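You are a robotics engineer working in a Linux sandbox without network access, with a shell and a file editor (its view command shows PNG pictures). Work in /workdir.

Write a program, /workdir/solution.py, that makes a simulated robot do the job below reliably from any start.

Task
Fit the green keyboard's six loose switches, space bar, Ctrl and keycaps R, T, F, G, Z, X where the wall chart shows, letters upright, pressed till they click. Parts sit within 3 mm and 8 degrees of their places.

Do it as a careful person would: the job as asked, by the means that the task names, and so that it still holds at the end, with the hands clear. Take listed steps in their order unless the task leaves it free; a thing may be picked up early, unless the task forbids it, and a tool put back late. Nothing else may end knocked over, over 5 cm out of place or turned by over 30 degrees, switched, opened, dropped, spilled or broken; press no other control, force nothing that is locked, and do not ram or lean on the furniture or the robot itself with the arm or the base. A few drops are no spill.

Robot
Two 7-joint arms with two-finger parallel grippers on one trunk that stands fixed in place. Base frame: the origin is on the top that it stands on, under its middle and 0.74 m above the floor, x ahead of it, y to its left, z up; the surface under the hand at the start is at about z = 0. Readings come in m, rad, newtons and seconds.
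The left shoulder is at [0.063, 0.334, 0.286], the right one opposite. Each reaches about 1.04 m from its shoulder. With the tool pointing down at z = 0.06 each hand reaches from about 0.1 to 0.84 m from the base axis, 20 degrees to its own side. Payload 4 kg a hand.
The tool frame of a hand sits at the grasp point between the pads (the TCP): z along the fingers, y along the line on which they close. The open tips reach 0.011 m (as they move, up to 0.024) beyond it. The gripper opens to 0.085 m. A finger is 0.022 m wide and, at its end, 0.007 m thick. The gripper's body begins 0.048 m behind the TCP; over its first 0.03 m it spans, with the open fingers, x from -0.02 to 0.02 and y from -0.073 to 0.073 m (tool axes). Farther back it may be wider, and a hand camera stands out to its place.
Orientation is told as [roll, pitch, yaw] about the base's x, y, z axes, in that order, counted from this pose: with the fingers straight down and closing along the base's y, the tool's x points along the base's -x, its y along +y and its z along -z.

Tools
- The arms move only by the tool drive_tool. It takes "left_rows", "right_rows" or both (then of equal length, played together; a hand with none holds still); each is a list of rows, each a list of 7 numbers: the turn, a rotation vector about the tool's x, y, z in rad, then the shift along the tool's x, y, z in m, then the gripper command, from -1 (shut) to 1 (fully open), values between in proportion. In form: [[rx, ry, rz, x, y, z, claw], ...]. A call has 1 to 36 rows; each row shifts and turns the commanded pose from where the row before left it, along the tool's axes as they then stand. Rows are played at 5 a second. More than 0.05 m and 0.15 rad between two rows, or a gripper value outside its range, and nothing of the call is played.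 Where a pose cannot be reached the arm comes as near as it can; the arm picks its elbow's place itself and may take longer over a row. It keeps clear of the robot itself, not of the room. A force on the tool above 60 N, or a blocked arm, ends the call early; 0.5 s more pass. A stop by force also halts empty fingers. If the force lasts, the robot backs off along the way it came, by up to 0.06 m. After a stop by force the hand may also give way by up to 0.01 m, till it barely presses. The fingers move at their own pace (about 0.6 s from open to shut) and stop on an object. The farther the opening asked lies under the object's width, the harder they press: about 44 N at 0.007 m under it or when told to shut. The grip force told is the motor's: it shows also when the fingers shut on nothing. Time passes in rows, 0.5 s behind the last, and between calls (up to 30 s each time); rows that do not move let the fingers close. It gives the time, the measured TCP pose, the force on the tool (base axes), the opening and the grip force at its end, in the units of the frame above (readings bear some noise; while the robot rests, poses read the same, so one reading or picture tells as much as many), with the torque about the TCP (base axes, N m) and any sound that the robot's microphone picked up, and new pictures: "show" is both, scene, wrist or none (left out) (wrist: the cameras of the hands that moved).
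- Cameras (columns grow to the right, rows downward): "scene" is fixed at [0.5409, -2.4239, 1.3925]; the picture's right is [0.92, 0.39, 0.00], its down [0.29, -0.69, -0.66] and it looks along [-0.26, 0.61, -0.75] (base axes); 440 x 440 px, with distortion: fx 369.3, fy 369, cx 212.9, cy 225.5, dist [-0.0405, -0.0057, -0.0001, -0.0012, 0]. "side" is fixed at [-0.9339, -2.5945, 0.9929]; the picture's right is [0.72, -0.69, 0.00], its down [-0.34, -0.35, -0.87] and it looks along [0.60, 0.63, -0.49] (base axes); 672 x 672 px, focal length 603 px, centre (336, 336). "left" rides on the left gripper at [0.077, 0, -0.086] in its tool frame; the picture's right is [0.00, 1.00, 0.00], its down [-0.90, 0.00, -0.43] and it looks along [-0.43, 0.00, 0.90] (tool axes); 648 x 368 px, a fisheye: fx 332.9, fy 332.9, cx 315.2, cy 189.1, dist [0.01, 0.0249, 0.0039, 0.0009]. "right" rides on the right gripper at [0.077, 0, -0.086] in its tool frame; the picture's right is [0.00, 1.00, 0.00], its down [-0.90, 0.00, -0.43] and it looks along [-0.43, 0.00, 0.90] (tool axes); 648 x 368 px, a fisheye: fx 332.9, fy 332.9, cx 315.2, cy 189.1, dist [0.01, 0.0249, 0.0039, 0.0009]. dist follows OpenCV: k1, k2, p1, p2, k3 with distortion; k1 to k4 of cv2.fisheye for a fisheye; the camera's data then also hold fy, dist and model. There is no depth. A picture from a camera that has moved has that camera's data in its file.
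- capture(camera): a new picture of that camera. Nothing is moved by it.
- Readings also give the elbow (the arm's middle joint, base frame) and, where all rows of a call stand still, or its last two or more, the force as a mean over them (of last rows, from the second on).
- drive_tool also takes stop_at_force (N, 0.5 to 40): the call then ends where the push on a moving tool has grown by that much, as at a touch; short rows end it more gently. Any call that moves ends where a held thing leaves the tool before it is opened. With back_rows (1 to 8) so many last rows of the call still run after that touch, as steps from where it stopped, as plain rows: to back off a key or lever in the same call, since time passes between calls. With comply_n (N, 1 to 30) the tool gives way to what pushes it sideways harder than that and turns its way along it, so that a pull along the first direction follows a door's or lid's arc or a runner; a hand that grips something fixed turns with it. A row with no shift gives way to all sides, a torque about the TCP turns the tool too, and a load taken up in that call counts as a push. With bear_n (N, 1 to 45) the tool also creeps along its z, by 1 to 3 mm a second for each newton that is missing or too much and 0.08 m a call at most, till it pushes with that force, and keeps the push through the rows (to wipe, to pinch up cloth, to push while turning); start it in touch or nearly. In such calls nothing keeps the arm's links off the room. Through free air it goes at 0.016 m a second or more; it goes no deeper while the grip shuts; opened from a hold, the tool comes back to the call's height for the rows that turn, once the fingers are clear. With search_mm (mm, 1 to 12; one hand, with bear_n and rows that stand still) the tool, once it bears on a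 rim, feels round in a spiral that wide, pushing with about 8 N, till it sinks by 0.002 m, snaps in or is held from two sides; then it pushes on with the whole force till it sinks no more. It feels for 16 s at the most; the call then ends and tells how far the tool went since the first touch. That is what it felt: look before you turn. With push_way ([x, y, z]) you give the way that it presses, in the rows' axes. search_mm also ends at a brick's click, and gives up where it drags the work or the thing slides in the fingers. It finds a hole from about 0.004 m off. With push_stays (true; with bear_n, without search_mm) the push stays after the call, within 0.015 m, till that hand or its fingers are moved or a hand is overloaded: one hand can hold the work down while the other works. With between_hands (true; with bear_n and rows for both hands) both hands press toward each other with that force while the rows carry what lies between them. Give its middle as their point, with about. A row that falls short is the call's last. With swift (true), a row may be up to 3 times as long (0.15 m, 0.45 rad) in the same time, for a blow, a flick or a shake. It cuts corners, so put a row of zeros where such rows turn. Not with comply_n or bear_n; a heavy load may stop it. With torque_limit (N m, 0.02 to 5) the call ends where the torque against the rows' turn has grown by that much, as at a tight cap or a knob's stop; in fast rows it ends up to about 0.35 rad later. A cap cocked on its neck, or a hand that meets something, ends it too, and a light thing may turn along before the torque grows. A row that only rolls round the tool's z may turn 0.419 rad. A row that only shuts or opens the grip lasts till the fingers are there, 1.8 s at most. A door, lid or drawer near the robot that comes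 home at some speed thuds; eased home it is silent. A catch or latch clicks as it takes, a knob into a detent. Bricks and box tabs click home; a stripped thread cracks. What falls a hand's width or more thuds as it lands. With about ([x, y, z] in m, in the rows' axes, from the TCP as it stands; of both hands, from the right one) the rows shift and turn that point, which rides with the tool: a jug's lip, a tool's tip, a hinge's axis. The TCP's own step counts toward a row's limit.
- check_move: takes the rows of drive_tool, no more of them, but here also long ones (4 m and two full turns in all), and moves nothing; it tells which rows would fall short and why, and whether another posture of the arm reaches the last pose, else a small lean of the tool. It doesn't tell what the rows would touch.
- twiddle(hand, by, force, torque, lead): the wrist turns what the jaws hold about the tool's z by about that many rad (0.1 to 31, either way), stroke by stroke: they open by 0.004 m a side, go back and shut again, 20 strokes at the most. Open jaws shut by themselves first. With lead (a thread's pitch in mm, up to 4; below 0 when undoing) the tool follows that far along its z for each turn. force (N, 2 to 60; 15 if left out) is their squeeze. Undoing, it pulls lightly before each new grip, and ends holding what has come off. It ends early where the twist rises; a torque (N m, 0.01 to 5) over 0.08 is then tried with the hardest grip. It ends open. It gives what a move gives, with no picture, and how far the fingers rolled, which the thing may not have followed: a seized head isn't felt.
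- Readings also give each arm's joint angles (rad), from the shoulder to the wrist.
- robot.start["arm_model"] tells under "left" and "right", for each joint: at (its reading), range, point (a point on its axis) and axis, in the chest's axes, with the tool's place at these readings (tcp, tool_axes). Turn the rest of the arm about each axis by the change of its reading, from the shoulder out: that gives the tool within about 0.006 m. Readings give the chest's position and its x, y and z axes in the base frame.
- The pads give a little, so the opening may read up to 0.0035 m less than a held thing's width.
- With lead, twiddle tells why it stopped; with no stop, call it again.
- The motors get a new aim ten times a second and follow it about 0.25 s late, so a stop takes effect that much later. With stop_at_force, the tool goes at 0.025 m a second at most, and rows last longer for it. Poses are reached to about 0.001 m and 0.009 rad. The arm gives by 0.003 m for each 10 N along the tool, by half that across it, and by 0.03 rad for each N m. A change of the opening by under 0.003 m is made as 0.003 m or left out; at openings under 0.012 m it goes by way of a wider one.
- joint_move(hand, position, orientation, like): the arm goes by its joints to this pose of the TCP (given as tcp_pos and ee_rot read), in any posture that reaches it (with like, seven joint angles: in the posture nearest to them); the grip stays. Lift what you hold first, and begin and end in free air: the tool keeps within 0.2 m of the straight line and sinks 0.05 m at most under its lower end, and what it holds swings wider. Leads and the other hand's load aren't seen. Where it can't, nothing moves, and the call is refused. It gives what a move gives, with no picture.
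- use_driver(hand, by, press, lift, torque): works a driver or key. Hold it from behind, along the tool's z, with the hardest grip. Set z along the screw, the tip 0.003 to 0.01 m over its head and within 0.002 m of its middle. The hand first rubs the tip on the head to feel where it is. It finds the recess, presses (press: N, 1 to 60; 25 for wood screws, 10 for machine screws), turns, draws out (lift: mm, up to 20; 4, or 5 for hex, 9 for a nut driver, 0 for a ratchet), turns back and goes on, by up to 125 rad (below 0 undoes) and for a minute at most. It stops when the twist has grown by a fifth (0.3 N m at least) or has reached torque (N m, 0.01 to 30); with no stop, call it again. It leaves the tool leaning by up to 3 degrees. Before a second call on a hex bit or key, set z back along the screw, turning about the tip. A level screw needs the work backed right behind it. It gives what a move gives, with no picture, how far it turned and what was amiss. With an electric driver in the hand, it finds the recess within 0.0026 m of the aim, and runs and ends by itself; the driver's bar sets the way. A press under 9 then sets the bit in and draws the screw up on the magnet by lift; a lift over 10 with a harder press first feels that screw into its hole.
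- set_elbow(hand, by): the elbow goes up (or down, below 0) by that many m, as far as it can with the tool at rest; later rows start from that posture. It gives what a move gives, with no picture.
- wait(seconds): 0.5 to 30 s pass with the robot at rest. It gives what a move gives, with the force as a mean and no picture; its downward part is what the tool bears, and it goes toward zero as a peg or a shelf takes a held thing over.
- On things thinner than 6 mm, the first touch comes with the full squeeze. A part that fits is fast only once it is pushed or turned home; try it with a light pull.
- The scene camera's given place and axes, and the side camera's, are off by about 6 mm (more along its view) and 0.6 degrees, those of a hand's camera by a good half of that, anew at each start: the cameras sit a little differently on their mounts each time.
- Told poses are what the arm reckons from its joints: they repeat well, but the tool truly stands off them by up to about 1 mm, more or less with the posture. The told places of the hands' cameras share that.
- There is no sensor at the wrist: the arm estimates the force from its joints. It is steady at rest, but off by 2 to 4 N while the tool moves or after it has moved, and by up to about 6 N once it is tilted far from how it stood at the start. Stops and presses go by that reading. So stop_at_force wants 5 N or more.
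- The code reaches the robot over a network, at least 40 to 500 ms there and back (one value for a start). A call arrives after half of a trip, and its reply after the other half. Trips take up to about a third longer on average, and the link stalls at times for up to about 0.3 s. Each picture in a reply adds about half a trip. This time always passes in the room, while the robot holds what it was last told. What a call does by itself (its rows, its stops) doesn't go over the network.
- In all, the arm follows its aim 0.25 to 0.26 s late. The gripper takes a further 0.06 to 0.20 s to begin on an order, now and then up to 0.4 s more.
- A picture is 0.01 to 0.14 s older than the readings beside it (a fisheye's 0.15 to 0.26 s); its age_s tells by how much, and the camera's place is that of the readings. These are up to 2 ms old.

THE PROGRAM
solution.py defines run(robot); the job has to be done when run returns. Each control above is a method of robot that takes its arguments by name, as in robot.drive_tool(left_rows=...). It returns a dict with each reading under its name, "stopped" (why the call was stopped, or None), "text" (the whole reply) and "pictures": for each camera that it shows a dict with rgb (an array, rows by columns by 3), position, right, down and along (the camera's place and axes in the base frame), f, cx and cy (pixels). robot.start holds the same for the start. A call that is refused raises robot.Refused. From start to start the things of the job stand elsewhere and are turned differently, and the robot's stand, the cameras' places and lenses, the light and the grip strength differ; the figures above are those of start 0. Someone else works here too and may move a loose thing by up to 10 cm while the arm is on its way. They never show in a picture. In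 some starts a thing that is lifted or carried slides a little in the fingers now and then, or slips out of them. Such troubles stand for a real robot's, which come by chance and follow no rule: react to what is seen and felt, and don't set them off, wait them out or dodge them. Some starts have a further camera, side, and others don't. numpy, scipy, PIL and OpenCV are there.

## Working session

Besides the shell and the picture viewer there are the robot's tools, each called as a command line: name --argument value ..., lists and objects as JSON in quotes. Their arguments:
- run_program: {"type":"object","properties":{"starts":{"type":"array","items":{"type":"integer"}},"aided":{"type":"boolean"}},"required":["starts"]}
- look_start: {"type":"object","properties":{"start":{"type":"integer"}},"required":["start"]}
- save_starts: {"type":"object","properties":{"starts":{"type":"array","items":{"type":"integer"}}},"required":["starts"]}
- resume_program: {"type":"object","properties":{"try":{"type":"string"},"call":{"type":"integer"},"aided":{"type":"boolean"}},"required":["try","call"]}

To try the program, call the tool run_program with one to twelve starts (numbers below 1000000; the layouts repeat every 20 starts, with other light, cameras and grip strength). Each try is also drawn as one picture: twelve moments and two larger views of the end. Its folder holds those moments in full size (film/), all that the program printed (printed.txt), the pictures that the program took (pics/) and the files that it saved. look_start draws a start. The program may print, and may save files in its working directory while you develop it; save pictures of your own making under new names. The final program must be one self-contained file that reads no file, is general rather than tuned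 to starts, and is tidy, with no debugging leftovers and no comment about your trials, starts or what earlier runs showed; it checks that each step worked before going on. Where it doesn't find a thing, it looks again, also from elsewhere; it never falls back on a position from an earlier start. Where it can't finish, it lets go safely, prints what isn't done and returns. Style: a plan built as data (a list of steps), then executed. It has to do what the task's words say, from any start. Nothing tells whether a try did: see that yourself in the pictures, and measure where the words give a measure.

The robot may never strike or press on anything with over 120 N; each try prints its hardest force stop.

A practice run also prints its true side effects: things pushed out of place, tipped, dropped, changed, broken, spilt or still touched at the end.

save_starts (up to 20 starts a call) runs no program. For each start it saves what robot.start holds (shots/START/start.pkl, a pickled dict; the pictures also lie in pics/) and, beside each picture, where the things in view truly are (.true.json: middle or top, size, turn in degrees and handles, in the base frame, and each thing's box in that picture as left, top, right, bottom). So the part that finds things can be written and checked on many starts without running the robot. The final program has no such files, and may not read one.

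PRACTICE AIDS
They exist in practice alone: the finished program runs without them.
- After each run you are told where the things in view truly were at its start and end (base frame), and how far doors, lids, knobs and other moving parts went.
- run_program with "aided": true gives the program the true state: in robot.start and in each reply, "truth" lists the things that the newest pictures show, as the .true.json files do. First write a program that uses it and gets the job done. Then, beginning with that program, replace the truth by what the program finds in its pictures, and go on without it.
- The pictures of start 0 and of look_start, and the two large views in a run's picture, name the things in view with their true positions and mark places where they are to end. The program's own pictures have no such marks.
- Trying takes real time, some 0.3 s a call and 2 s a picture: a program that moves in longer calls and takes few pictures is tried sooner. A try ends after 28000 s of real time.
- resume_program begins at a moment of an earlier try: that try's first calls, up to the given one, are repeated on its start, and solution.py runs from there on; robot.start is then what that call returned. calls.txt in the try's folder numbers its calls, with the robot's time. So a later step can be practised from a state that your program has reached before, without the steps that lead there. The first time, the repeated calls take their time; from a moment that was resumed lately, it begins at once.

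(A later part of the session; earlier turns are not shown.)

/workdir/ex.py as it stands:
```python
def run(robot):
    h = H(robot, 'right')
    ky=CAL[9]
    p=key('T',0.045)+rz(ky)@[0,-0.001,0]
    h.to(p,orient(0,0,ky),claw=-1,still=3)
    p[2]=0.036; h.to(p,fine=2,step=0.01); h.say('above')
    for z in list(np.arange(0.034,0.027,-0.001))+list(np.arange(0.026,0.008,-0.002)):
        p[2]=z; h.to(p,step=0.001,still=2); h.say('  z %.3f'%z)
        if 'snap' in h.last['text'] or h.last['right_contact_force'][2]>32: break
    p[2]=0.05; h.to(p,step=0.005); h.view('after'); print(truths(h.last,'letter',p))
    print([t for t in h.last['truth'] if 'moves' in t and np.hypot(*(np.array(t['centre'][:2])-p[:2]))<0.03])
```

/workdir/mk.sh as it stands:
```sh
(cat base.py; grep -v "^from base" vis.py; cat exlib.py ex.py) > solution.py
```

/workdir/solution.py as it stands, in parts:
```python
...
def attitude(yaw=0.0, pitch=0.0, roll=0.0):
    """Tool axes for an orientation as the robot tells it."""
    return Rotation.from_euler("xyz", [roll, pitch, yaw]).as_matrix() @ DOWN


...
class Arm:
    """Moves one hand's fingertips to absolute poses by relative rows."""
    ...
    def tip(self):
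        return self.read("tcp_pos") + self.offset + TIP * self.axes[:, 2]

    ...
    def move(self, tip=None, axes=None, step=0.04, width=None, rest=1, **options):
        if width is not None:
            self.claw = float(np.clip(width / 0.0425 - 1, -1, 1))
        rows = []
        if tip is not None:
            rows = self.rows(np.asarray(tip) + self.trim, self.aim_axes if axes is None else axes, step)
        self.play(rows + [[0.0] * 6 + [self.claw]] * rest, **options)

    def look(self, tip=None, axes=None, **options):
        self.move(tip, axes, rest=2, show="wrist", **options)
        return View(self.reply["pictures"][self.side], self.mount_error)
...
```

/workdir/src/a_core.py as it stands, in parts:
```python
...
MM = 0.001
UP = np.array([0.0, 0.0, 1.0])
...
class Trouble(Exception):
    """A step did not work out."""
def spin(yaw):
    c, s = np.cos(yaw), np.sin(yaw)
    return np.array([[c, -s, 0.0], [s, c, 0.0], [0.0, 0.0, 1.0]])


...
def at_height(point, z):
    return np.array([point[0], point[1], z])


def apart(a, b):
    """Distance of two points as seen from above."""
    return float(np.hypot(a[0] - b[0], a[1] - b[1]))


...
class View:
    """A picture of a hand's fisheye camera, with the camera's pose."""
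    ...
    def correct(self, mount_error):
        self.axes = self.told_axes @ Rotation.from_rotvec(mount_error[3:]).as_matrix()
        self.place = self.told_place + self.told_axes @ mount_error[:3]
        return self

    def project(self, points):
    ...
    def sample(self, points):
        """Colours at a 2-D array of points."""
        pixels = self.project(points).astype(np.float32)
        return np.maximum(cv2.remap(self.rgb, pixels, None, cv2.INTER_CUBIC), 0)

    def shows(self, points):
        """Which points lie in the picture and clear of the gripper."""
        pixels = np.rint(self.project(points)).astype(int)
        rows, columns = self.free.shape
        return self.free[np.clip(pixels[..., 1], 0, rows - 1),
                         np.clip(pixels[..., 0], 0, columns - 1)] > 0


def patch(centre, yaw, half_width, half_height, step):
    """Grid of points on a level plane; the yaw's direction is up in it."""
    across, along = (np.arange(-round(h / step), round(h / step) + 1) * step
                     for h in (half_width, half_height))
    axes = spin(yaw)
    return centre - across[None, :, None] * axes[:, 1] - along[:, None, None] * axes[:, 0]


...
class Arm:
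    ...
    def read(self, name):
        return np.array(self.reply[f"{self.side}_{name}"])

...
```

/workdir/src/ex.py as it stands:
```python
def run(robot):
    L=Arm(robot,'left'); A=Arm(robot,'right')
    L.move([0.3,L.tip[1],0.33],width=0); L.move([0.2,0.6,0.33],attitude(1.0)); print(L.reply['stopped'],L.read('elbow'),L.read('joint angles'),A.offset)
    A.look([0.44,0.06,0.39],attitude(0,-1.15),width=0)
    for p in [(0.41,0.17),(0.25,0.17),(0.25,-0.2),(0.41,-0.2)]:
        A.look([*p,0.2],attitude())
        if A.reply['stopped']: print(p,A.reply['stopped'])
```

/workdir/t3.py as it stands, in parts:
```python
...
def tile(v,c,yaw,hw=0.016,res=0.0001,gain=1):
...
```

run_program --starts '[22,23,26,28,33,38]'

```text
start 22: the program ran to its end; ended at 17 s after 7 calls; force stops 0; side effects: none; picture: runs/013_start22/film.png
truly, at the start (base frame, m): red key switch middle [0.332, 0.058, 0.01], turned -121.0 degrees; red key switch middle [0.334, 0.023, 0.01], turned -100.0 degrees; red key switch middle [0.337, -0.009, 0.01], turned -89.0 degrees; red key switch middle [0.364, 0.059, 0.01], turned -72.0 degrees; brown key switch middle [0.366, 0.029, 0.01], turned -75.0 degrees; brown key switch middle [0.369, -0.007, 0.01], turned -77.0 degrees; letter keycap middle [0.341, 0.223, 0.009], turned -72.0 degrees; letter keycap middle [0.338, 0.187, 0.009], turned -98.0 degrees; letter keycap middle [0.337, 0.155, 0.009], turned -77.0 degrees; letter keycap middle [0.376, 0.221, 0.009], turned -92.0 degrees; letter keycap middle [0.375, 0.186, 0.009], turned -77.0 degrees; letter keycap middle [0.371, 0.15, 0.009], turned -83.0 degrees; space bar middle [0.264, -0.179, 0.005], turned 64.0 degrees; control keycap middle [0.188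, -0.232, 0.005], turned -57.0 degrees; kettle lid middle [0.561, 0.404, 0.215], turned to -0.0 degrees (shut 0.0, open 82.0); kettle middle [0.56, 0.376, 0.114], turned -90.0 degrees
truly, at the end (base frame, m): red key switch middle [0.332, 0.058, 0.01], turned -121.0 degrees; red key switch middle [0.334, 0.023, 0.01], turned -100.0 degrees; red key switch middle [0.337, -0.009, 0.01], turned -89.0 degrees; red key switch middle [0.364, 0.059, 0.01], turned -72.0 degrees; brown key switch middle [0.366, 0.029, 0.01], turned -75.0 degrees; brown key switch middle [0.369, -0.007, 0.01], turned -77.0 degrees; letter keycap middle [0.341, 0.223, 0.009], turned -72.0 degrees; letter keycap middle [0.338, 0.187, 0.009], turned -98.0 degrees; letter keycap middle [0.337, 0.155, 0.009], turned -77.0 degrees; letter keycap middle [0.376, 0.221, 0.009], turned -92.0 degrees; letter keycap middle [0.375, 0.186, 0.009], turned -77.0 degrees; letter keycap middle [0.371, 0.15, 0.009], turned -83.0 degrees; space bar middle [0.264, -0.179, 0.005], turned 64.0 degrees; control keycap middle [0.188, -0.232, 0.005], turned -57.0 degrees; rechargeable battery middle [0.48, -0.202, 0.007], turned -82.0 degrees; rechargeable battery middle [0.48, -0.237, 0.007], turned -96.0 degrees
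truly, parts that move: kettle lid turns from 0 (shut) to 82 (open) degrees: -0 at the start, -0 to -0 on the way, -0 at the end; desk fan vanes turns from 0 (shut) to 180 (open) degrees: 0 at the start, 0 to 0 on the way, 0 at the end; page up key socket slides from 0 (shut) to 0 (open) mm: -0 at the start, -0 to -0 on the way, -0 at the end; page down key socket slides from 0 (shut) to 0 (open) mm: -0 at the start, -0 to -0 on the way, -0 at the end
None [0.0951 0.307  0.7052] [ 0.956  0.08   2.189  1.749 -0.066  1.438 -2.897] [ 0.00048119  0.00112385 -0.00041666]

start 23: the program ran to its end; ended at 18 s after 7 calls; force stops 0; side effects: none; picture: runs/013_start23/film.png
truly, at the start (base frame, m): red key switch middle [0.387, -0.013, 0.01], turned -133.0 degrees; red key switch middle [0.383, -0.047, 0.01], turned -111.0 degrees; red key switch middle [0.38, -0.079, 0.01], turned -100.0 degrees; red key switch middle [0.419, -0.017, 0.01], turned -83.0 degrees; brown key switch middle [0.416, -0.048, 0.01], turned -86.0 degrees; brown key switch middle [0.411, -0.084, 0.01], turned -89.0 degrees; letter keycap middle [0.393, 0.18, 0.009], turned -69.0 degrees; letter keycap middle [0.392, 0.144, 0.009], turned -95.0 degrees; letter keycap middle [0.392, 0.111, 0.009], turned -74.0 degrees; letter keycap middle [0.427, 0.18, 0.009], turned -89.0 degrees; letter keycap middle [0.429, 0.145, 0.009], turned -73.0 degrees; letter keycap middle [0.427, 0.109, 0.009], turned -80.0 degrees; space bar middle [0.216, -0.218, 0.005], turned 51.0 degrees; control keycap middle [0.356, -0.191, 0.005], turned 108.0 degrees; kettle lid middle [0.611, 0.354, 0.215], turned to -0.0 degrees (shut 0.0, open 82.0); lid middle [0.71, 0.15, 0.21], turned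 -90.0 degrees
truly, at the end (base frame, m): red key switch middle [0.387, -0.013, 0.01], turned -133.0 degrees; red key switch middle [0.383, -0.047, 0.01], turned -111.0 degrees; red key switch middle [0.38, -0.079, 0.01], turned -100.0 degrees; red key switch middle [0.419, -0.017, 0.01], turned -83.0 degrees; brown key switch middle [0.416, -0.048, 0.01], turned -86.0 degrees; brown key switch middle [0.411, -0.084, 0.01], turned -89.0 degrees; letter keycap middle [0.393, 0.18, 0.009], turned -69.0 degrees; letter keycap middle [0.392, 0.144, 0.009], turned -95.0 degrees; letter keycap middle [0.392, 0.111, 0.009], turned -74.0 degrees; letter keycap middle [0.427, 0.18, 0.009], turned -89.0 degrees; letter keycap middle [0.429, 0.145, 0.009], turned -73.0 degrees; letter keycap middle [0.427, 0.109, 0.009], turned -80.0 degrees; space bar middle [0.216, -0.218, 0.005], turned 51.0 degrees; control keycap middle [0.356, -0.191, 0.005], turned 108.0 degrees; rechargeable battery middle [0.53, -0.252, 0.007], turned -82.0 degrees; keycap middle [0.52, -0.08, 0.028], turned -81.0 degrees
truly, parts that move: kettle lid turns from 0 (shut) to 82 (open) degrees: -0 at the start, -0 to -0 on the way, -0 at the end; right key socket slides from 0 (shut) to 0 (open) mm: -0 at the start, -0 to -0 on the way, -0 at the end; end key socket slides from 0 (shut) to 0 (open) mm: -0 at the start, -0 to -0 on the way, -0 at the end
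None [0.005  0.356  0.7019] [ 0.288 -0.159  1.227  1.752  0.154  1.442  3.06 ] [-0.00023036  0.00050334 -0.00034781]

start 26: the program ran to its end; ended at 18 s after 7 calls; force stops 0; side effects: none; picture: runs/013_start26/film.png
truly, at the start (base frame, m): red key switch middle [0.386, -0.007, 0.01], turned -127.0 degrees; red key switch middle [0.385, -0.041, 0.01], turned -105.0 degrees; red key switch middle [0.386, -0.074, 0.01], turned -94.0 degrees; red key switch middle [0.419, -0.008, 0.01], turned -78.0 degrees; brown key switch middle [0.418, -0.039, 0.01], turned -81.0 degrees; brown key switch middle [0.417, -0.075, 0.01], turned -83.0 degrees; letter keycap middle [0.382, 0.145, 0.009], turned -71.0 degrees; letter keycap middle [0.38, 0.11, 0.009], turned -96.0 degrees; letter keycap middle [0.38, 0.077, 0.009], turned -75.0 degrees; letter keycap middle [0.417, 0.144, 0.009], turned -91.0 degrees; letter keycap middle [0.417, 0.109, 0.009], turned -75.0 degrees; letter keycap middle [0.414, 0.073, 0.009], turned -81.0 degrees; space bar middle [0.239, -0.323, 0.005], turned -97.0 degrees; control keycap middle [0.259, -0.176, 0.005], turned 153.0 degrees; kettle lid middle [0.611, 0.355, 0.215], turned to -0.0 degrees (shut 0.0, open 82.0); kettle switch middle [0.513, 0.303, 0.038], turned to 0.0 degrees (shut 0.0, open 14.0)
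truly, at the end (base frame, m): red key switch middle [0.386, -0.007, 0.01], turned -127.0 degrees; red key switch middle [0.385, -0.041, 0.01], turned -105.0 degrees; red key switch middle [0.386, -0.074, 0.01], turned -94.0 degrees; red key switch middle [0.419, -0.008, 0.01], turned -78.0 degrees; brown key switch middle [0.418, -0.039, 0.01], turned -81.0 degrees; brown key switch middle [0.417, -0.075, 0.01], turned -83.0 degrees; letter keycap middle [0.382, 0.145, 0.009], turned -71.0 degrees; letter keycap middle [0.38, 0.11, 0.009], turned -96.0 degrees; letter keycap middle [0.38, 0.077, 0.009], turned -75.0 degrees; letter keycap middle [0.417, 0.144, 0.009], turned -91.0 degrees; letter keycap middle [0.417, 0.109, 0.009], turned -75.0 degrees; letter keycap middle [0.414, 0.073, 0.009], turned -81.0 degrees; space bar middle [0.239, -0.323, 0.005], turned -97.0 degrees; control keycap middle [0.259, -0.176, 0.005], turned 153.0 degrees; rechargeable battery middle [0.53, -0.252, 0.007], turned -82.0 degrees; keycap middle [0.52, -0.08, 0.028], turned -81.0 degrees
truly, parts that move: kettle lid turns from 0 (shut) to 82 (open) degrees: -0 at the start, -0 to -0 on the way, -0 at the end; kettle switch turns from 0 (shut) to 14 (open) degrees: 0 at the start, 0 to 0 on the way, 0 at the end; right key socket slides from 0 (shut) to 0 (open) mm: -0 at the start, -0 to -0 on the way, -0 at the end; end key socket slides from 0 (shut) to 0 (open) mm: -0 at the start, -0 to -0 on the way, -0 at the end
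None [0.0069 0.3551 0.7031] [ 0.284 -0.152  1.236  1.752  0.143  1.443  3.068] [-4.70930878e-04 -3.31968940e-04  5.83527682e-05]

start 28: the program ran to its end; ended at 17 s after 7 calls; force stops 0; side effects: none; picture: runs/013_start28/film.png
truly, at the start (base frame, m): red key switch middle [0.336, 0.091, 0.01], turned -122.0 degrees; red key switch middle [0.338, 0.057, 0.01], turned -100.0 degrees; red key switch middle [0.341, 0.024, 0.01], turned -89.0 degrees; red key switch middle [0.368, 0.092, 0.01], turned -73.0 degrees; brown key switch middle [0.37, 0.062, 0.01], turned -76.0 degrees; brown key switch middle [0.373, 0.025, 0.01], turned -78.0 degrees; letter keycap middle [0.34, 0.255, 0.009], turned -67.0 degrees; letter keycap middle [0.341, 0.219, 0.009], turned -92.0 degrees; letter keycap middle [0.343, 0.186, 0.009], turned -71.0 degrees; letter keycap middle [0.375, 0.256, 0.009], turned -87.0 degrees; letter keycap middle [0.378, 0.221, 0.009], turned -71.0 degrees; letter keycap middle [0.377, 0.185, 0.009], turned -77.0 degrees; space bar middle [0.192, -0.129, 0.005], turned 28.0 degrees; control keycap middle [0.296, -0.113, 0.005], turned -111.0 degrees; kettle lid middle [0.561, 0.454, 0.215], turned to -0.0 degrees (shut 0.0, open 82.0); kettle middle [0.56, 0.426, 0.114], turned -90.0 degrees
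truly, at the end (base frame, m): red key switch middle [0.336, 0.091, 0.01], turned -122.0 degrees; red key switch middle [0.338, 0.057, 0.01], turned -100.0 degrees; red key switch middle [0.341, 0.024, 0.01], turned -89.0 degrees; red key switch middle [0.368, 0.092, 0.01], turned -73.0 degrees; brown key switch middle [0.37, 0.062, 0.01], turned -76.0 degrees; brown key switch middle [0.373, 0.025, 0.01], turned -78.0 degrees; letter keycap middle [0.34, 0.255, 0.009], turned -67.0 degrees; letter keycap middle [0.341, 0.219, 0.009], turned -92.0 degrees; letter keycap middle [0.343, 0.186, 0.009], turned -71.0 degrees; letter keycap middle [0.375, 0.256, 0.009], turned -87.0 degrees; letter keycap middle [0.378, 0.221, 0.009], turned -71.0 degrees; letter keycap middle [0.377, 0.185, 0.009], turned -77.0 degrees; space bar middle [0.192, -0.129, 0.005], turned 28.0 degrees; control keycap middle [0.296, -0.113, 0.005], turned -111.0 degrees; volume down button middle [0.488, -0.258, 0.018], slid to -0.0 (shut 0.0, open 0.002); rechargeable battery middle [0.48, -0.187, 0.007], turned -96.0 degrees
truly, parts that move: kettle lid turns from 0 (shut) to 82 (open) degrees: -0 at the start, -0 to -0 on the way, -0 at the end; desk fan vanes turns from 0 (shut) to 180 (open) degrees: 0 at the start, 0 to 0 on the way, 0 at the end; page down key socket slides from 0 (shut) to 0 (open) mm: -0 at the start, -0 to -0 on the way, -0 at the end; page up key socket slides from 0 (shut) to 0 (open) mm: -0 at the start, -0 to -0 on the way, -0 at the end; volume down button slides from 0 (shut) to 2 (open) mm: -0 at the start, -0 to -0 on the way, -0 at the end
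None [0.0469 0.331  0.7058] [-0.492 -0.035  0.592  1.738  0.016  1.433 -3.063] [1.18632148e-05 4.93631537e-04 2.10688979e-04]

start 33: the program ran to its end; ended at 18 s after 7 calls; force stops 0; side effects: none; picture: runs/013_start33/film.png
truly, at the start (base frame, m): red key switch middle [0.385, 0.054, 0.01], turned -122.0 degrees; red key switch middle [0.386, 0.02, 0.01], turned -101.0 degrees; red key switch middle [0.389, -0.013, 0.01], turned -90.0 degrees; red key switch middle [0.417, 0.055, 0.01], turned -73.0 degrees; brown key switch middle [0.419, 0.025, 0.01], turned -76.0 degrees; brown key switch middle [0.421, -0.012, 0.01], turned -78.0 degrees; letter keycap middle [0.383, 0.237, 0.009], turned -61.0 degrees; letter keycap middle [0.387, 0.201, 0.009], turned -87.0 degrees; letter keycap middle [0.392, 0.169, 0.009], turned -66.0 degrees; letter keycap middle [0.418, 0.241, 0.009], turned -81.0 degrees; letter keycap middle [0.423, 0.207, 0.009], turned -66.0 degrees; letter keycap middle [0.426, 0.171, 0.009], turned -72.0 degrees; space bar middle [0.397, -0.151, 0.005], turned -40.0 degrees; control keycap middle [0.233, -0.24, 0.005], turned 151.0 degrees; kettle lid middle [0.611, 0.404, 0.215], turned to -0.0 degrees (shut 0.0, open 82.0); kettle switch middle [0.514, 0.352, 0.038], turned to 0.0 degrees (shut 0.0, open 14.0)
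truly, at the end (base frame, m): red key switch middle [0.385, 0.054, 0.01], turned -122.0 degrees; red key switch middle [0.386, 0.02, 0.01], turned -101.0 degrees; red key switch middle [0.389, -0.013, 0.01], turned -90.0 degrees; red key switch middle [0.417, 0.055, 0.01], turned -73.0 degrees; brown key switch middle [0.419, 0.025, 0.01], turned -76.0 degrees; brown key switch middle [0.421, -0.012, 0.01], turned -78.0 degrees; letter keycap middle [0.383, 0.237, 0.009], turned -61.0 degrees; letter keycap middle [0.387, 0.201, 0.009], turned -87.0 degrees; letter keycap middle [0.392, 0.169, 0.009], turned -66.0 degrees; letter keycap middle [0.418, 0.241, 0.009], turned -81.0 degrees; letter keycap middle [0.423, 0.207, 0.009], turned -66.0 degrees; letter keycap middle [0.426, 0.171, 0.009], turned -72.0 degrees; space bar middle [0.397, -0.151, 0.005], turned -40.0 degrees; control keycap middle [0.233, -0.24, 0.005], turned 151.0 degrees; rechargeable battery middle [0.53, -0.202, 0.007], turned -82.0 degrees; rechargeable battery middle [0.53, -0.237, 0.007], turned -96.0 degrees
truly, parts that move: kettle lid turns from 0 (shut) to 82 (open) degrees: -0 at the start, -0 to -0 on the way, -0 at the end; kettle switch turns from 0 (shut) to 14 (open) degrees: 0 at the start, 0 to 0 on the way, 0 at the end; desk fan vanes turns from 0 (shut) to 180 (open) degrees: 0 at the start, 0 to 0 on the way, 0 at the end; right key socket slides from 0 (shut) to 0 (open) mm: -0 at the start, -0 to -0 on the way, -0 at the end; end key socket slides from 0 (shut) to 0 (open) mm: -0 at the start, -0 to -0 on the way, -0 at the end
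None [-0.104   0.573   0.5878] [-2.115  0.784 -2.047  1.703  0.698  1.799  2.248] [ 1.26572533e-03 -9.70642904e-05 -4.10528045e-05]

start 38: the program ran to its end; ended at 18 s after 7 calls; force stops 0; side effects: none; picture: runs/013_start38/film.png
truly, at the start (base frame, m): red key switch middle [0.376, 0.145, 0.01], turned -125.0 degrees; red key switch middle [0.376, 0.11, 0.01], turned -103.0 degrees; red key switch middle [0.378, 0.078, 0.01], turned -92.0 degrees; red key switch middle [0.408, 0.145, 0.01], turned -75.0 degrees; brown key switch middle [0.409, 0.114, 0.01], turned -79.0 degrees; brown key switch middle [0.409, 0.078, 0.01], turned -81.0 degrees; letter keycap middle [0.379, 0.301, 0.009], turned -63.0 degrees; letter keycap middle [0.382, 0.265, 0.009], turned -89.0 degrees; letter keycap middle [0.385, 0.233, 0.009], turned -68.0 degrees; letter keycap middle [0.414, 0.304, 0.009], turned -83.0 degrees; letter keycap middle [0.418, 0.269, 0.009], turned -68.0 degrees; letter keycap middle [0.42, 0.233, 0.009], turned -74.0 degrees; space bar middle [0.303, -0.205, 0.005], turned -21.0 degrees; control keycap middle [0.223, -0.022, 0.005], turned 141.0 degrees; kettle lid middle [0.611, 0.504, 0.215], turned to -0.0 degrees (shut 0.0, open 82.0); desk fan vanes middle [0.554, 0.762, 0.265], turned to 0.0 degrees (shut 0.0, open 180.0)
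truly, at the end (base frame, m): red key switch middle [0.376, 0.145, 0.01], turned -125.0 degrees; red key switch middle [0.376, 0.11, 0.01], turned -103.0 degrees; red key switch middle [0.378, 0.078, 0.01], turned -92.0 degrees; red key switch middle [0.408, 0.145, 0.01], turned -75.0 degrees; brown key switch middle [0.409, 0.114, 0.01], turned -79.0 degrees; brown key switch middle [0.409, 0.078, 0.01], turned -81.0 degrees; letter keycap middle [0.379, 0.301, 0.009], turned -63.0 degrees; letter keycap middle [0.382, 0.265, 0.009], turned -89.0 degrees; letter keycap middle [0.385, 0.233, 0.009], turned -68.0 degrees; letter keycap middle [0.414, 0.304, 0.009], turned -83.0 degrees; letter keycap middle [0.418, 0.269, 0.009], turned -68.0 degrees; letter keycap middle [0.42, 0.233, 0.009], turned -74.0 degrees; space bar middle [0.303, -0.205, 0.005], turned -21.0 degrees; control keycap middle [0.223, -0.022, 0.005], turned 141.0 degrees; volume down button middle [0.538, -0.208, 0.018], slid to -0.0 (shut 0.0, open 0.002); channel down button middle [0.535, -0.23, 0.018], slid to -0.0 (shut 0.0, open 0.002)
truly, parts that move: kettle lid turns from 0 (shut) to 82 (open) degrees: -0 at the start, -0 to -0 on the way, -0 at the end; desk fan vanes turns from 0 (shut) to 180 (open) degrees: 0 at the start, 0 to 0 on the way, 0 at the end; home key socket slides from 0 (shut) to 0 (open) mm: -0 at the start, -0 to -0 on the way, -0 at the end; page up key socket slides from 0 (shut) to 0 (open) mm: -0 at the start, -0 to -0 on the way, -0 at the end; comma key socket slides from 0 (shut) to 0 (open) mm: -0 at the start, -0 to -0 on the way, -0 at the end; right key socket slides from 0 (shut) to 0 (open) mm: -0 at the start, -0 to -0 on the way, -0 at the end;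 end key socket slides from 0 (shut) to 0 (open) mm: -0 at the start, -0 to -0 on the way, -0 at the end; volume down button slides from 0 (shut) to 2 (open) mm: -0 at the start, -0 to -0 on the way, -0 at the end
None [0.046  0.3289 0.706 ] [-0.545 -0.038  0.536  1.738  0.017  1.433 -3.061] [ 0.00035802  0.00094008 -0.00013742]
```

```bash
cd /workdir && cat > dev.py <<'EOF'
import sys,glob,json,cv2,numpy as np,importlib
np.set_printoptions(precision=2,suppress=True,linewidth=160)
for f in sorted(glob.glob('/workdir/src/[a-h]_*.py')): exec(compile(open(f).read(),f,'exec'))
def load(f):
    j=json.load(open(f.replace('.png','.json'))); j['rgb']=cv2.imread(f)[...,::-1].copy(); return j
def pics(run): return [f for f in sorted(glob.glob(f'/workdir/runs/{run}/pics/*_right.png')) if '000_' not in f]
def views(run,err=np.zeros(6)): return [View(load(f),err) for f in pics(run)]
def save(img,f='/workdir/v/a.png'): cv2.imwrite(f,np.clip(img,0,255).astype(np.uint8)[...,::-1] if img.ndim==3 else np.clip(img,0,255).astype(np.uint8))
def gam(im,g=0.7): return 255*(np.maximum(im,0)/np.percentile(im,99.5))**g
def grid(ims,cols):
    ims=[np.dstack([i]*3) if i.ndim==2 else i for i in ims]
    h=max(i.shape[0] for i in ims)+2; w=max(i.shape[1] for i in ims)+2; W=np.zeros((h*-(-len(ims)//cols),w*cols,3),np.float32)
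    for k,i in enumerate(ims): W[k//cols*h:k//cols*h+i.shape[0],k%cols*w:k%cols*w+i.shape[1]]=i
    return W
def truth(layout):
    T={}
    for f in glob.glob(f'/workdir/shots/{layout%20}/pics/*.true.json'):
        for t in json.load(open(f))['things']: T[(t['name'],tuple(t['centre']))]=t
    return list(T.values())
EOF
cat runs/013_start22/pics/00[1-4]*right.json | head -c 600; python - <<'EOF'
from dev import *
ims=[]
for s in (22,26,33,38):
    V=views(f'013_start{s}')
    P=patch(np.array([0.32,-0.01,0.01]),0,0.43,0.22,0.0013)
    best=np.full(P.shape[:2],9.); im=np.zeros(P.shape,np.float32)
    for v in V[1:]:
        d=np.where(v.shows(P),np.linalg.norm(P-v.place,axis=2),9); m=d<best; im[m]=v.sample(P)[m]; best=np.minimum(best,d)
    ims.append(gam(im))
for s in (22,26):
    v=views(f'013_start{s}')[0]; im=v.rgb.copy(); cv2.polylines(im,[v.GRIPPER],True,(0,255,0)); ims.append(im)
save(grid(ims,2))
EOF
```

```text
{"position": [0.3076, 0.0598, 0.3645], "right": [-0.0016, 1.0, 0.0017], "down": [-0.0231, -0.0017, 0.9997], "along": [0.9997, 0.0016, 0.0231], "f": 332.9, "cx": 315.2, "cy": 189.1, "fy": 332.9, "dist": [0.01, 0.0249, 0.0039, 0.0009], "model": "fisheye", "age_s": 0.231}
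```

View /workdir/v/a.png

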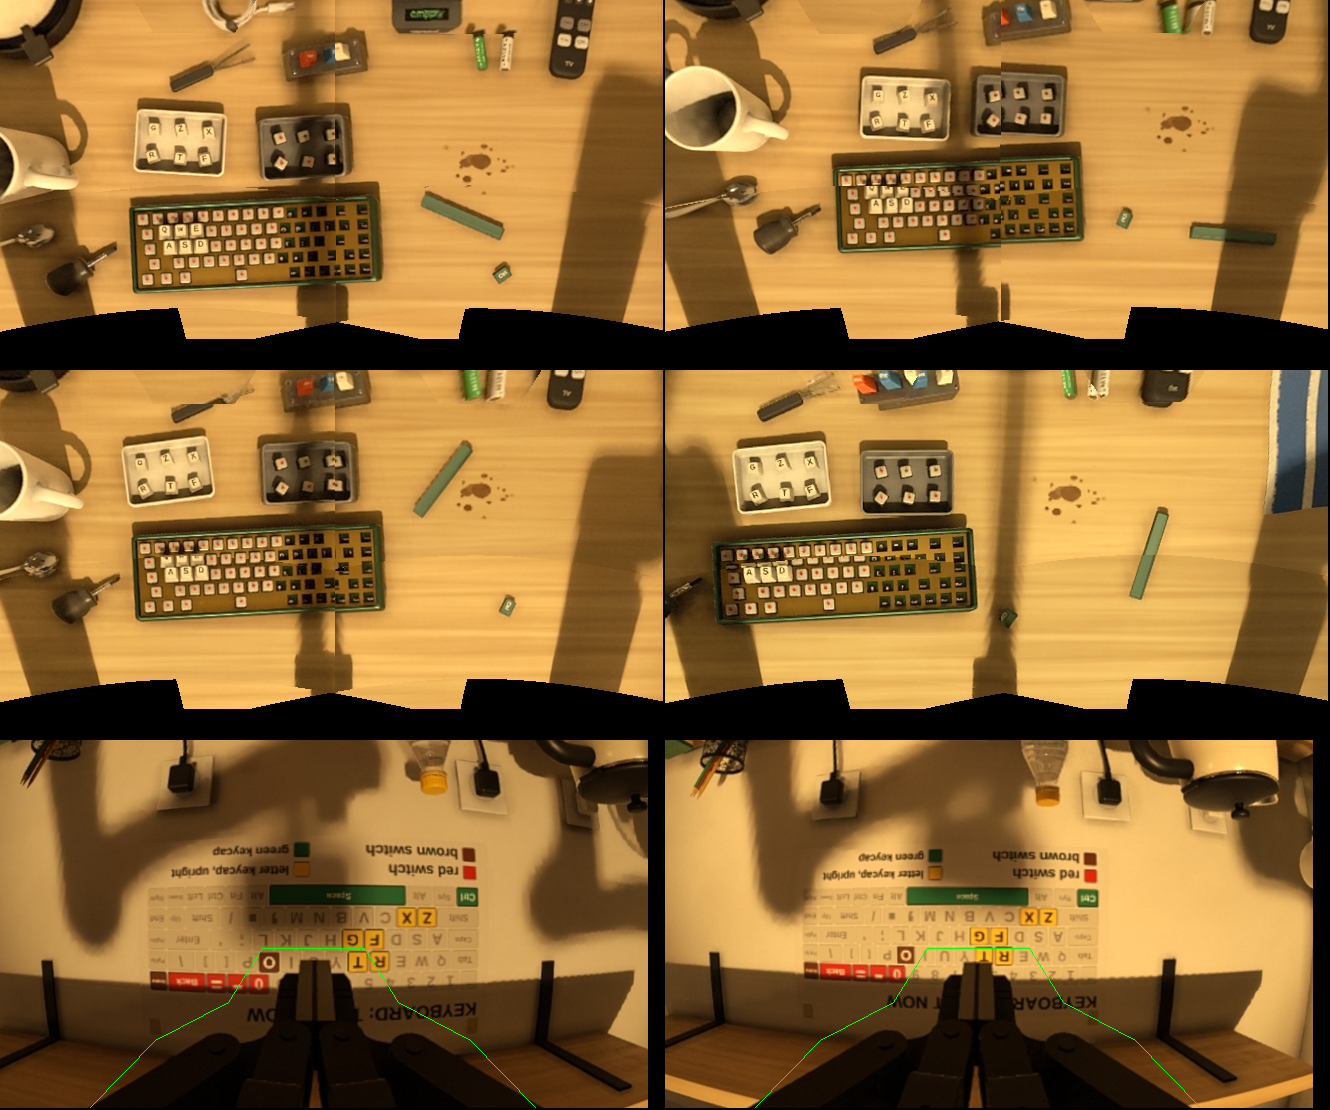

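```bash
cd /workdir
cat > src/b_keyboard.py <<'EOF'


# ---------------------------------------------------------------- picture tools

def brightness(rgb):
    return np.log(rgb[..., 0] + 0.5 * rgb[..., 1] + 12)


def redness(rgb):
    return np.log(rgb[..., 0] + 10) - np.log(rgb[..., 1] + 10)


def contrast(values, seen, size, limit):
    """Values less their surroundings within `size` pixels; zero where unseen."""
    seen = seen.astype(np.float32)
    level = cv2.GaussianBlur(values * seen, (0, 0), size) / (cv2.GaussianBlur(seen, (0, 0), size) + 1e-6)
    return np.clip(values - level, -limit, limit) * seen


def mosaic(views, points, slant=1.3):
    """Colours at the points, each from the nearest view that sees it steeply enough."""
    rgb = np.zeros(points.shape, np.float32)
    best = np.full(points.shape[:-1], slant)
    for view in views:
        rays = points - view.place
        steep = np.hypot(rays[..., 0], rays[..., 1]) / -rays[..., 2]
        better = (steep < best) & view.shows(points)
        rgb[better], best[better] = view.sample(points)[better], steep[better]
    return rgb, best < slant


def find_edges(view, points, normals, reach, feature):
    """Along each normal: the offset at which the feature rises most, and how steeply."""
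    step, pad = 0.1 * MM, 8
    offsets = np.arange(-round(reach / step) - pad, round(reach / step) + pad + 1) * step
    line = points[:, None] + offsets[None, :, None] * normals[:, None]
    sideways = np.cross(normals, UP)[:, None] * 0.5 * MM
    profile = sum(feature(view.sample(line + k * sideways)) for k in (-1, 0, 1)) / 3
    rise = ndimage.gaussian_filter1d(profile, 3, axis=1, order=1)[:, pad - 1:1 - pad]
    peak, each = rise[:, 1:-1].argmax(1) + 1, np.arange(len(points))
    before, top, after = (rise[each, peak + k] for k in (-1, 0, 1))
    fraction = np.clip(0.5 * (before - after) / np.minimum(before - 2 * top + after, -1e-9), -1, 1)
    is_peak = (top >= before) & (top >= after) & (top > 0)
    return offsets[pad - 1:][peak] + step * fraction, np.where(is_peak, top, 0)


def outline(half_length, half_width, per_side):
    """Points along the sides of a rectangle, and the outward normals there."""
    points, normals = [], []
    for normal in np.array([[1.0, 0, 0], [-1, 0, 0], [0, 1, 0], [0, -1, 0]]):
        out, span = (half_length, half_width) if normal[0] else (half_width, half_length)
        for s in np.linspace(-1, 1, per_side) * (span - 2.5 * MM):
            points.append(normal * out + s * np.cross(normal, UP))
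            normals.append(normal)
    return np.array(points), np.array(normals)


def rigid_step(arms, normals, offsets, scale):
    """Small shift, turn and growth that move points by the offsets along their normals."""
    design = np.column_stack([normals[:, :2], np.cross(arms, normals)[:, 2], np.ones(len(arms))])
    prior = np.diag([0.01, 0.01, 1e-4, 0.5])
    fit = least_squares(lambda x: np.concatenate([design @ x - offsets, prior @ x]), np.zeros(4),
                        loss="cauchy", f_scale=scale, x_scale=[MM, MM, 0.02, MM])
    return fit.x, fit.fun[:len(arms)]


# ---------------------------------------------------------------- the keyboard

PITCH = 19.05 * MM
LAYOUT = ("Esc 1 2 3 4 5 6 7 8 9 0 - = Back:2 Home",
          "Tab:1.5 Q W E R T Y U I O P [ ] \\:1.5 PgUp",
          "Caps:1.75 A S D F G H J K L ; ' Enter:2.25 PgDn",
          "Shift:2.25 Z X C V B N M , . / RShift:1.75 Up End",
          "Ctrl:1.25 Sys:1.25 Alt:1.25 Space:6.25 RAlt Fn RCtrl Left Down Right")


def key_places():
    """Each key's middle in the keyboard's frame: x away from the typist, y to the left."""
    places = {}
    for row, text in enumerate(LAYOUT):
        left = 8.0
        for name, _, width in (word.partition(":") for word in text.split()):
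            width = float(width or 1)
            places[name] = np.array([2 - row, left - width / 2, 0]) * PITCH
            left -= width
    return places


KEYS = key_places()
SOCKET_HALF = 6.64 * MM
HOUSING_HALF = 6.45 * MM
RIM_INNER = np.array([2, 7.5]) * PITCH + 10.3 * MM
RIM_OUTER = RIM_INNER + 5.9 * MM
# Heights: of the plate over the table, and of the rest over the plate.
PLATE, RIM, HOUSING, STEM, CAP_TOP = 13.9 * MM, 5.9 * MM, 5.6 * MM, 9.2 * MM, 19.0 * MM


class Keyboard:
    """Where the keyboard is and what is fitted to it."""

    def __init__(self):
        self.centre, self.yaw = np.array([0.0, 0.0, PLATE]), 0.0
        self.sockets = {name for name, place in KEYS.items() if place[1] < -1.7 * PITCH}
        self.caps = set("QWEASD")

    def to_base(self, points):
        return points @ spin(self.yaw).T + self.centre

    def to_own(self, points):
        return (points - self.centre) @ spin(self.yaw)

    def key(self, name, height=0.0):
        return self.to_base(KEYS[name] + height * UP)

    def covers(self, point, margin=0.0):
        return bool(np.all(np.abs(self.to_own(point)[:2]) < RIM_OUTER + margin))

    def bare_stems(self):
        return sorted(set(KEYS) - self.sockets - self.caps)

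    def patterns(self, step):
        """Expected look at three heights: (height, feature, its limit, pattern)."""
        grid = patch(np.zeros(3), 0, RIM_OUTER[1] + 5 * MM, RIM_OUTER[0] + 5 * MM, step)[..., :2]

        def squares(names, half):
            return sum(np.all(np.abs(grid - KEYS[n][:2]) < half, -1) for n in names) * np.float32(1)

        rim = np.all(np.abs(grid) < RIM_OUTER, -1) & np.any(np.abs(grid) > RIM_INNER, -1)
        layers = ((0.0, brightness, 0.5, -squares(self.sockets, SOCKET_HALF)),
                  (RIM, brightness, 0.5, 0.7 * squares(set(KEYS) - self.sockets, HOUSING_HALF) - rim),
                  (STEM - MM, redness, 0.3, 3 * squares(self.bare_stems(), 2.2 * MM)))
        whole = np.ones(grid.shape[:2])
        return [(height, feature, limit, contrast(pattern.astype(np.float32), whole, 6 * MM / step, 9))
                for height, feature, limit, pattern in layers]

    def match(self, views, middle, reach, yaws, step=1.25 * MM):
        """Best fit of the pattern around a point: (contrast, centre, yaw)."""
        layers = self.patterns(step)
        size = reach + float(np.hypot(*RIM_OUTER)) + 10 * MM
        images = []
        for height, feature, limit, _ in layers:
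            rgb, seen = mosaic(views, patch(at_height(middle, self.centre[2] + height), 0, size, size, step))
            images.append(contrast(feature(rgb), seen, 6 * MM / step, limit))
        rows, columns = layers[0][3].shape
        spare, half = round(reach / step), len(seen) // 2
        best = (-np.inf,)
        for yaw in yaws:
            warp = cv2.getRotationMatrix2D((half, half), -np.degrees(yaw), 1)
            warp[:, 2] += np.array([columns // 2, rows // 2]) + spare - half
            turned = [cv2.warpAffine(image, warp, (columns + 2 * spare, rows + 2 * spare))
                      for image in images + [seen.astype(np.float32)]]
            score = sum(cv2.matchTemplate(image, layer[3], cv2.TM_CCORR)
                        for image, layer in zip(turned, layers))
            _, top, _, (column, row) = cv2.minMaxLoc(score)
            if top > best[0]:
                shown = turned[-1][row:row + rows, column:column + columns]
                energy = sum((layer[3] ** 2 * shown).sum() for layer in layers)
                shift = spin(yaw) @ [(spare - row) * step, (spare - column) * step, 0]
                best = (top, top / (energy + 300), at_height(middle, self.centre[2]) + shift, yaw)
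        return best[1:]

    def socket_edges(self, view, reach):
        """Rims of the empty sockets in a view: own points, own normals, offsets found."""
        ring, outward = outline(SOCKET_HALF, SOCKET_HALF, 3)
        points = np.concatenate([KEYS[name] + ring for name in sorted(self.sockets)])
        normals = np.tile(outward, (len(self.sockets), 1))
        placed = self.to_base(points)
        offsets, rise = find_edges(view, placed, normals @ spin(self.yaw).T, reach,
                                   lambda rgb: np.sqrt(rgb[..., 0] + 5))
        rays = placed - view.place
        good = view.shows(placed) & (rise > 0.04) & (np.hypot(*rays[:, :2].T) < -1.2 * rays[:, 2])
        return points[good], normals[good], offsets[good]

    def stem_offsets(self, view, reach):
        """Red stems in a view, in the same form as socket_edges."""
        points, normals, offsets = [], [], []
        for name in self.bare_stems():
            middle = self.key(name, STEM - 1.5 * MM)
            grid = patch(middle, self.yaw, reach + 3 * MM, reach + 3 * MM, 0.3 * MM)
            if apart(middle, view.place) > view.place[2] - middle[2] or not view.shows(grid).all():
                continue
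            red = redness(view.sample(grid))
            red = cv2.GaussianBlur(red - np.median(red), (0, 0), 1.5)
            if red.max() > 0.3:
                weight = np.maximum(red - 0.4 * red.max(), 0)
                found = (grid * weight[..., None]).sum((0, 1)) / weight.sum()
                points += [KEYS[name]] * 2
                normals += [[1.0, 0, 0], [0, 1.0, 0]]
                offsets += list(self.to_own(found)[:2] - KEYS[name][:2])
        return np.reshape(points, (-1, 3)), np.reshape(normals, (-1, 3)), np.array(offsets)

    def refine(self, view, marks, reaches=(4 * MM, 2 * MM, 1.2 * MM)):
        """Fit the pose to socket_edges or stem_offsets; tells whether enough of them agree."""
        for reach in reaches:
            points, normals, offsets = marks(view, reach)
            if len(points) < 12:
                return False
            (dx, dy, turn, _), misfit = rigid_step(points, normals, offsets, reach / 6)
            self.centre = self.to_base(np.array([dx, dy, 0]))
            self.yaw += turn
        return bool(np.mean(np.abs(misfit) < 0.6 * MM) > 0.6)


def calibrate(views, keyboard):
    """Find how the camera sits on its mount from views of the sockets; sets the keyboard's pose."""
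    def measure(view, reach):
        points, normals, offsets = keyboard.socket_edges(view, reach)
        found = keyboard.to_base(points + offsets[:, None] * normals)
        pixels = view.project(found)
        along = view.project(found + np.cross(normals, UP) @ spin(keyboard.yaw).T * 1e-4) - pixels
        return points, pixels, along[:, ::-1] * [1, -1] / np.linalg.norm(along, axis=1)[:, None]

    def misfit(x):
        keyboard.centre, keyboard.yaw = x[6:9], x[9]
        return np.concatenate([((view.correct(x[:6]).project(keyboard.to_base(points)) - pixels) * across).sum(1)
                               for view, (points, pixels, across) in zip(views, marks)])

    x = np.array([*np.zeros(6), *keyboard.centre, keyboard.yaw])
    marks = []
    for view in views:
        _, keyboard.centre, keyboard.yaw = keyboard.match([view], x[6:9], 20 * MM, x[9] + np.arange(-2, 3) * 0.02)
        keyboard.refine(view, keyboard.socket_edges)
        marks.append(measure(view, 1.5 * MM))
    for _ in range(3):
        x = least_squares(misfit, x, loss="cauchy", f_scale=0.5, x_scale=MM).x
        left = misfit(x)
        marks = [measure(view, 1.0 * MM) for view in views]
    if len(left) < 60 * len(views) or np.median(np.abs(left)) > 0.5:
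        raise Trouble("the camera's views of the sockets do not agree")
    return x[:6]
EOF
python - <<'EOF'
from dev import *
import time
for s in (22,23,26,28,33,38):
    V=views(f'013_start{s}')[1:]; k=Keyboard(); t=time.time()
    r=k.match(V,np.array([0.3,0.05,0]),0.25,np.arange(-0.6,0.61,0.04)); print(s,r,time.time()-t)
    print('   flipped',k.match(V,np.array([0.3,0.05,0]),0.25,np.pi+np.arange(-0.2,0.21,0.04))[0],k.match(V,np.array([0.3,0.05,0]),0.25,np.arange(0.3,2.8,0.1))[0])
V=views('005_start0'); 
for idx in (range(14),[0,2,5,6,10,12,13]):
    V=views('005_start0'); k=Keyboard(); k.centre[:2]=[0.278,0.085]; k.yaw=0.04; t=time.time()
    e=calibrate([V[i] for i in idx],k); print(e*1e3,k.centre*1e3,k.yaw,time.time()-t)
c0,y0=k.centre.copy(),k.yaw
for v in views('004_start0',e)[:12]+views('011_start0',e)[:5]:
    k.centre,k.yaw=c0.copy(),y0
    m=k.match([v],c0,0.1,[y0]); out=[]
    for mk in (k.socket_edges,k.stem_offsets):
        k.centre,k.yaw=c0.copy(),y0
        ok=k.refine(v,mk); p=at_height(v.tip,0); q=(p-c0)@spin(y0); out.append((ok,len(mk(v,0.0012)[0]),np.round((k.to_base(q)-p)[:2]*1e3,2).tolist(),round((k.yaw-y0)*1e3,1)))
    print(round(m[0],2),(m[1]-c0)[:2]*1e3,*out)
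EOF
```

```text
22 (np.float32(0.28917843), array([0.22, 0.09, 0.01]), np.float64(0.04000000000000059)) 1.5873103141784668
   flipped 0.091950774 0.04572774
23 (np.float32(0.21406496), array([0.27, 0.04, 0.01]), np.float64(0.08000000000000063)) 1.589338779449463
   flipped 0.09826147 0.06276892
26 (np.float32(0.18421327), array([0.27, 0.04, 0.01]), np.float64(0.08000000000000063)) 1.4381825923919678
   flipped 0.08409545 0.0641817
28 (np.float32(0.20020765), array([0.22, 0.14, 0.01]), np.float64(0.04000000000000059)) 1.4756746292114258
   flipped 0.08624157 0.045152456
33 (np.float32(0.13003951), array([0.28, 0.09, 0.01]), np.float64(0.08000000000000063)) 1.4401054382324219
   flipped 0.0810762 0.04159624
38 (np.float32(0.12531957), array([0.27, 0.19, 0.01]), np.float64(0.04000000000000059)) 1.4257290363311768
   flipped 0.07256638 0.06343146
[ 1.94 -0.96 -7.3  -2.83  3.4   4.45] [274.43  90.63  13.46] 0.05304278608431888 2.5971710681915283
[ 1.53 -0.81 -7.39 -2.04  5.7   4.09] [274.32  90.59  13.47] 0.05387591583042137 1.2851004600524902
0.35 [ 0.07 -1.25] (True, 320, [0.13, -0.36], np.float64(-0.6)) (True, 60, [0.17, -0.68], np.float64(0.6))
0.31 [0. 0.] (True, 175, [0.02, -0.27], np.float64(-2.4)) (True, 46, [0.06, -0.55], np.float64(-0.4))
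0.24 [ 0.07 -1.25] (True, 37, [0.3, -0.3], np.float64(0.2)) (True, 36, [0.49, -0.5], np.float64(0.4))
0.31 [ 0.07 -1.25] (True, 294, [-0.2, -0.29], np.float64(-0.5)) (True, 54, [-0.06, -0.88], np.float64(0.1))
0.31 [ 0.07 -1.25] (True, 174, [-0.15, -0.6], np.float64(0.1)) (True, 44, [-0.07, -0.69], np.float64(1.7))
0.24 [0. 0.] (True, 20, [0.09, -0.34], np.float64(0.1)) (True, 38, [0.24, -0.17], np.float64(-1.0))
0.33 [0. 0.] (True, 335, [0.08, -0.2], np.float64(-0.4)) (True, 68, [0.19, -0.47], np.float64(0.6))
0.25 [0. 0.] (True, 27, [0.28, -0.3], np.float64(-5.0)) (False, 2, [0.0, 0.0], np.float64(0.0))
0.33 [ 0.07 -1.25] (True, 334, [-0.03, -0.53], np.float64(-1.4)) (True, 62, [0.04, -0.69], np.float64(0.2))
0.4 [-1.25 -0.07] (True, 321, [-0.51, -0.14], np.float64(0.6)) (True, 22, [-0.44, -0.34], np.float64(1.1))
0.34 [-1.25 -0.07] (True, 208, [-0.45, -0.26], np.float64(0.8)) (True, 18, [-0.48, -0.43], np.float64(0.3))
0.3 [ 0.07 -1.25] (True, 188, [0.38, -0.46], np.float64(-2.2)) (True, 54, [0.19, -0.82], np.float64(-0.4))
0.36 [0. 0.] (True, 256, [0.05, -0.19], np.float64(-2.0)) (True, 50, [-0.04, -0.61], np.float64(-0.5))
0.37 [0. 0.] (True, 191, [1.03, 0.17], np.float64(-3.5)) (True, 38, [0.99, -0.14], np.float64(-2.7))
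0.37 [0. 0.] (True, 271, [1.15, 0.43], np.float64(-3.6)) (True, 54, [1.07, 0.07], np.float64(-2.8))
0.42 [0. 0.] (True, 321, [0.42, 0.3], np.float64(-1.6)) (True, 20, [0.44, 0.09], np.float64(-1.6))
0.45 [-2.5  -0.13] (True, 300, [-2.93, -0.34], np.float64(-14.6)) (False, 4, [0.0, -0.0], np.float64(0.0))
```

```bash
cd /workdir && cat > src/ex.py <<'EOF'
def run(robot):
    L=Arm(robot,'left'); A=Arm(robot,'right')
    L.move([0.3,L.tip[1],0.33],width=0); L.move([0.2,0.6,0.33],attitude(1.0-0.5*L.read('joint angles')[6]))
    A.look([0.44,0.06,0.39],attitude(0,-1.4),width=0)
    V=[A.look([*p,0.16],attitude()) for p in [(0.41,0.17),(0.25,0.17),(0.25,-0.2),(0.41,-0.2)]]
    k=Keyboard(); sc,k.centre,k.yaw=k.match(V,np.array([0.3,0.05,0]),0.25,np.arange(-np.pi,np.pi,0.06))
    v=A.look(k.to_base(np.array([0.03,0,0.13])),attitude(k.yaw))
    sc2,k.centre,k.yaw=k.match([v],k.centre,0.05,k.yaw+np.arange(-5,6)*0.02)
    mid=k.to_base(np.array([0,-0.09,0])); V=[]
    for (dx,dy,z),yaw,pitch in [((0.04,0.03,0.09),0,0),((0,0,0.035),0.6,0),((0,0,0.035),0,0.3),((0.02,0,0.035),0,-0.3),((0,0,0.035),-0.8,0),((0,0,0.035),-2.0,0),((0,0,0.035),-3.0,0)]:
        V.append(A.look(mid+spin(k.yaw)@[dx,dy,z],attitude(k.yaw+yaw,pitch)))
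    A.mount_error=calibrate(V,k); np.save('cal.npy',np.r_[A.mount_error,k.centre,k.yaw])
    print(round(sc,2),round(sc2,2),np.round(A.mount_error*1e3,1),np.round(k.centre*1e3,1),round(k.yaw,3),L.read('joint angles')[6],L.read('elbow'))
    A.move(at_height(mid,0.1),attitude(-1.5)); A.move(at_height(mid,0.1),attitude(0))
    T=robot.start['truth']
    for w in ('key switch','letter'):
        c=np.mean([t['centre'] for t in T if w in t['name']],0)
        A.look(at_height(c+[0.06,0,0],0.045),attitude())
        A.look(at_height(c+[-0.016,0,0],0.03),attitude(0.2))
    for w in ('space','control'):
        for t in T:
            if w in t['name']:
                c=np.array(t['centre']); A.look(at_height(c+[0.07,0.0,0],0.09),attitude())
EOF
cat src/[a-h]_*.py src/ex.py > solution.py; echo 'cat src/[a-h]_*.py src/ex.py > solution.py' > mk.sh
```

```text
(no output)
```

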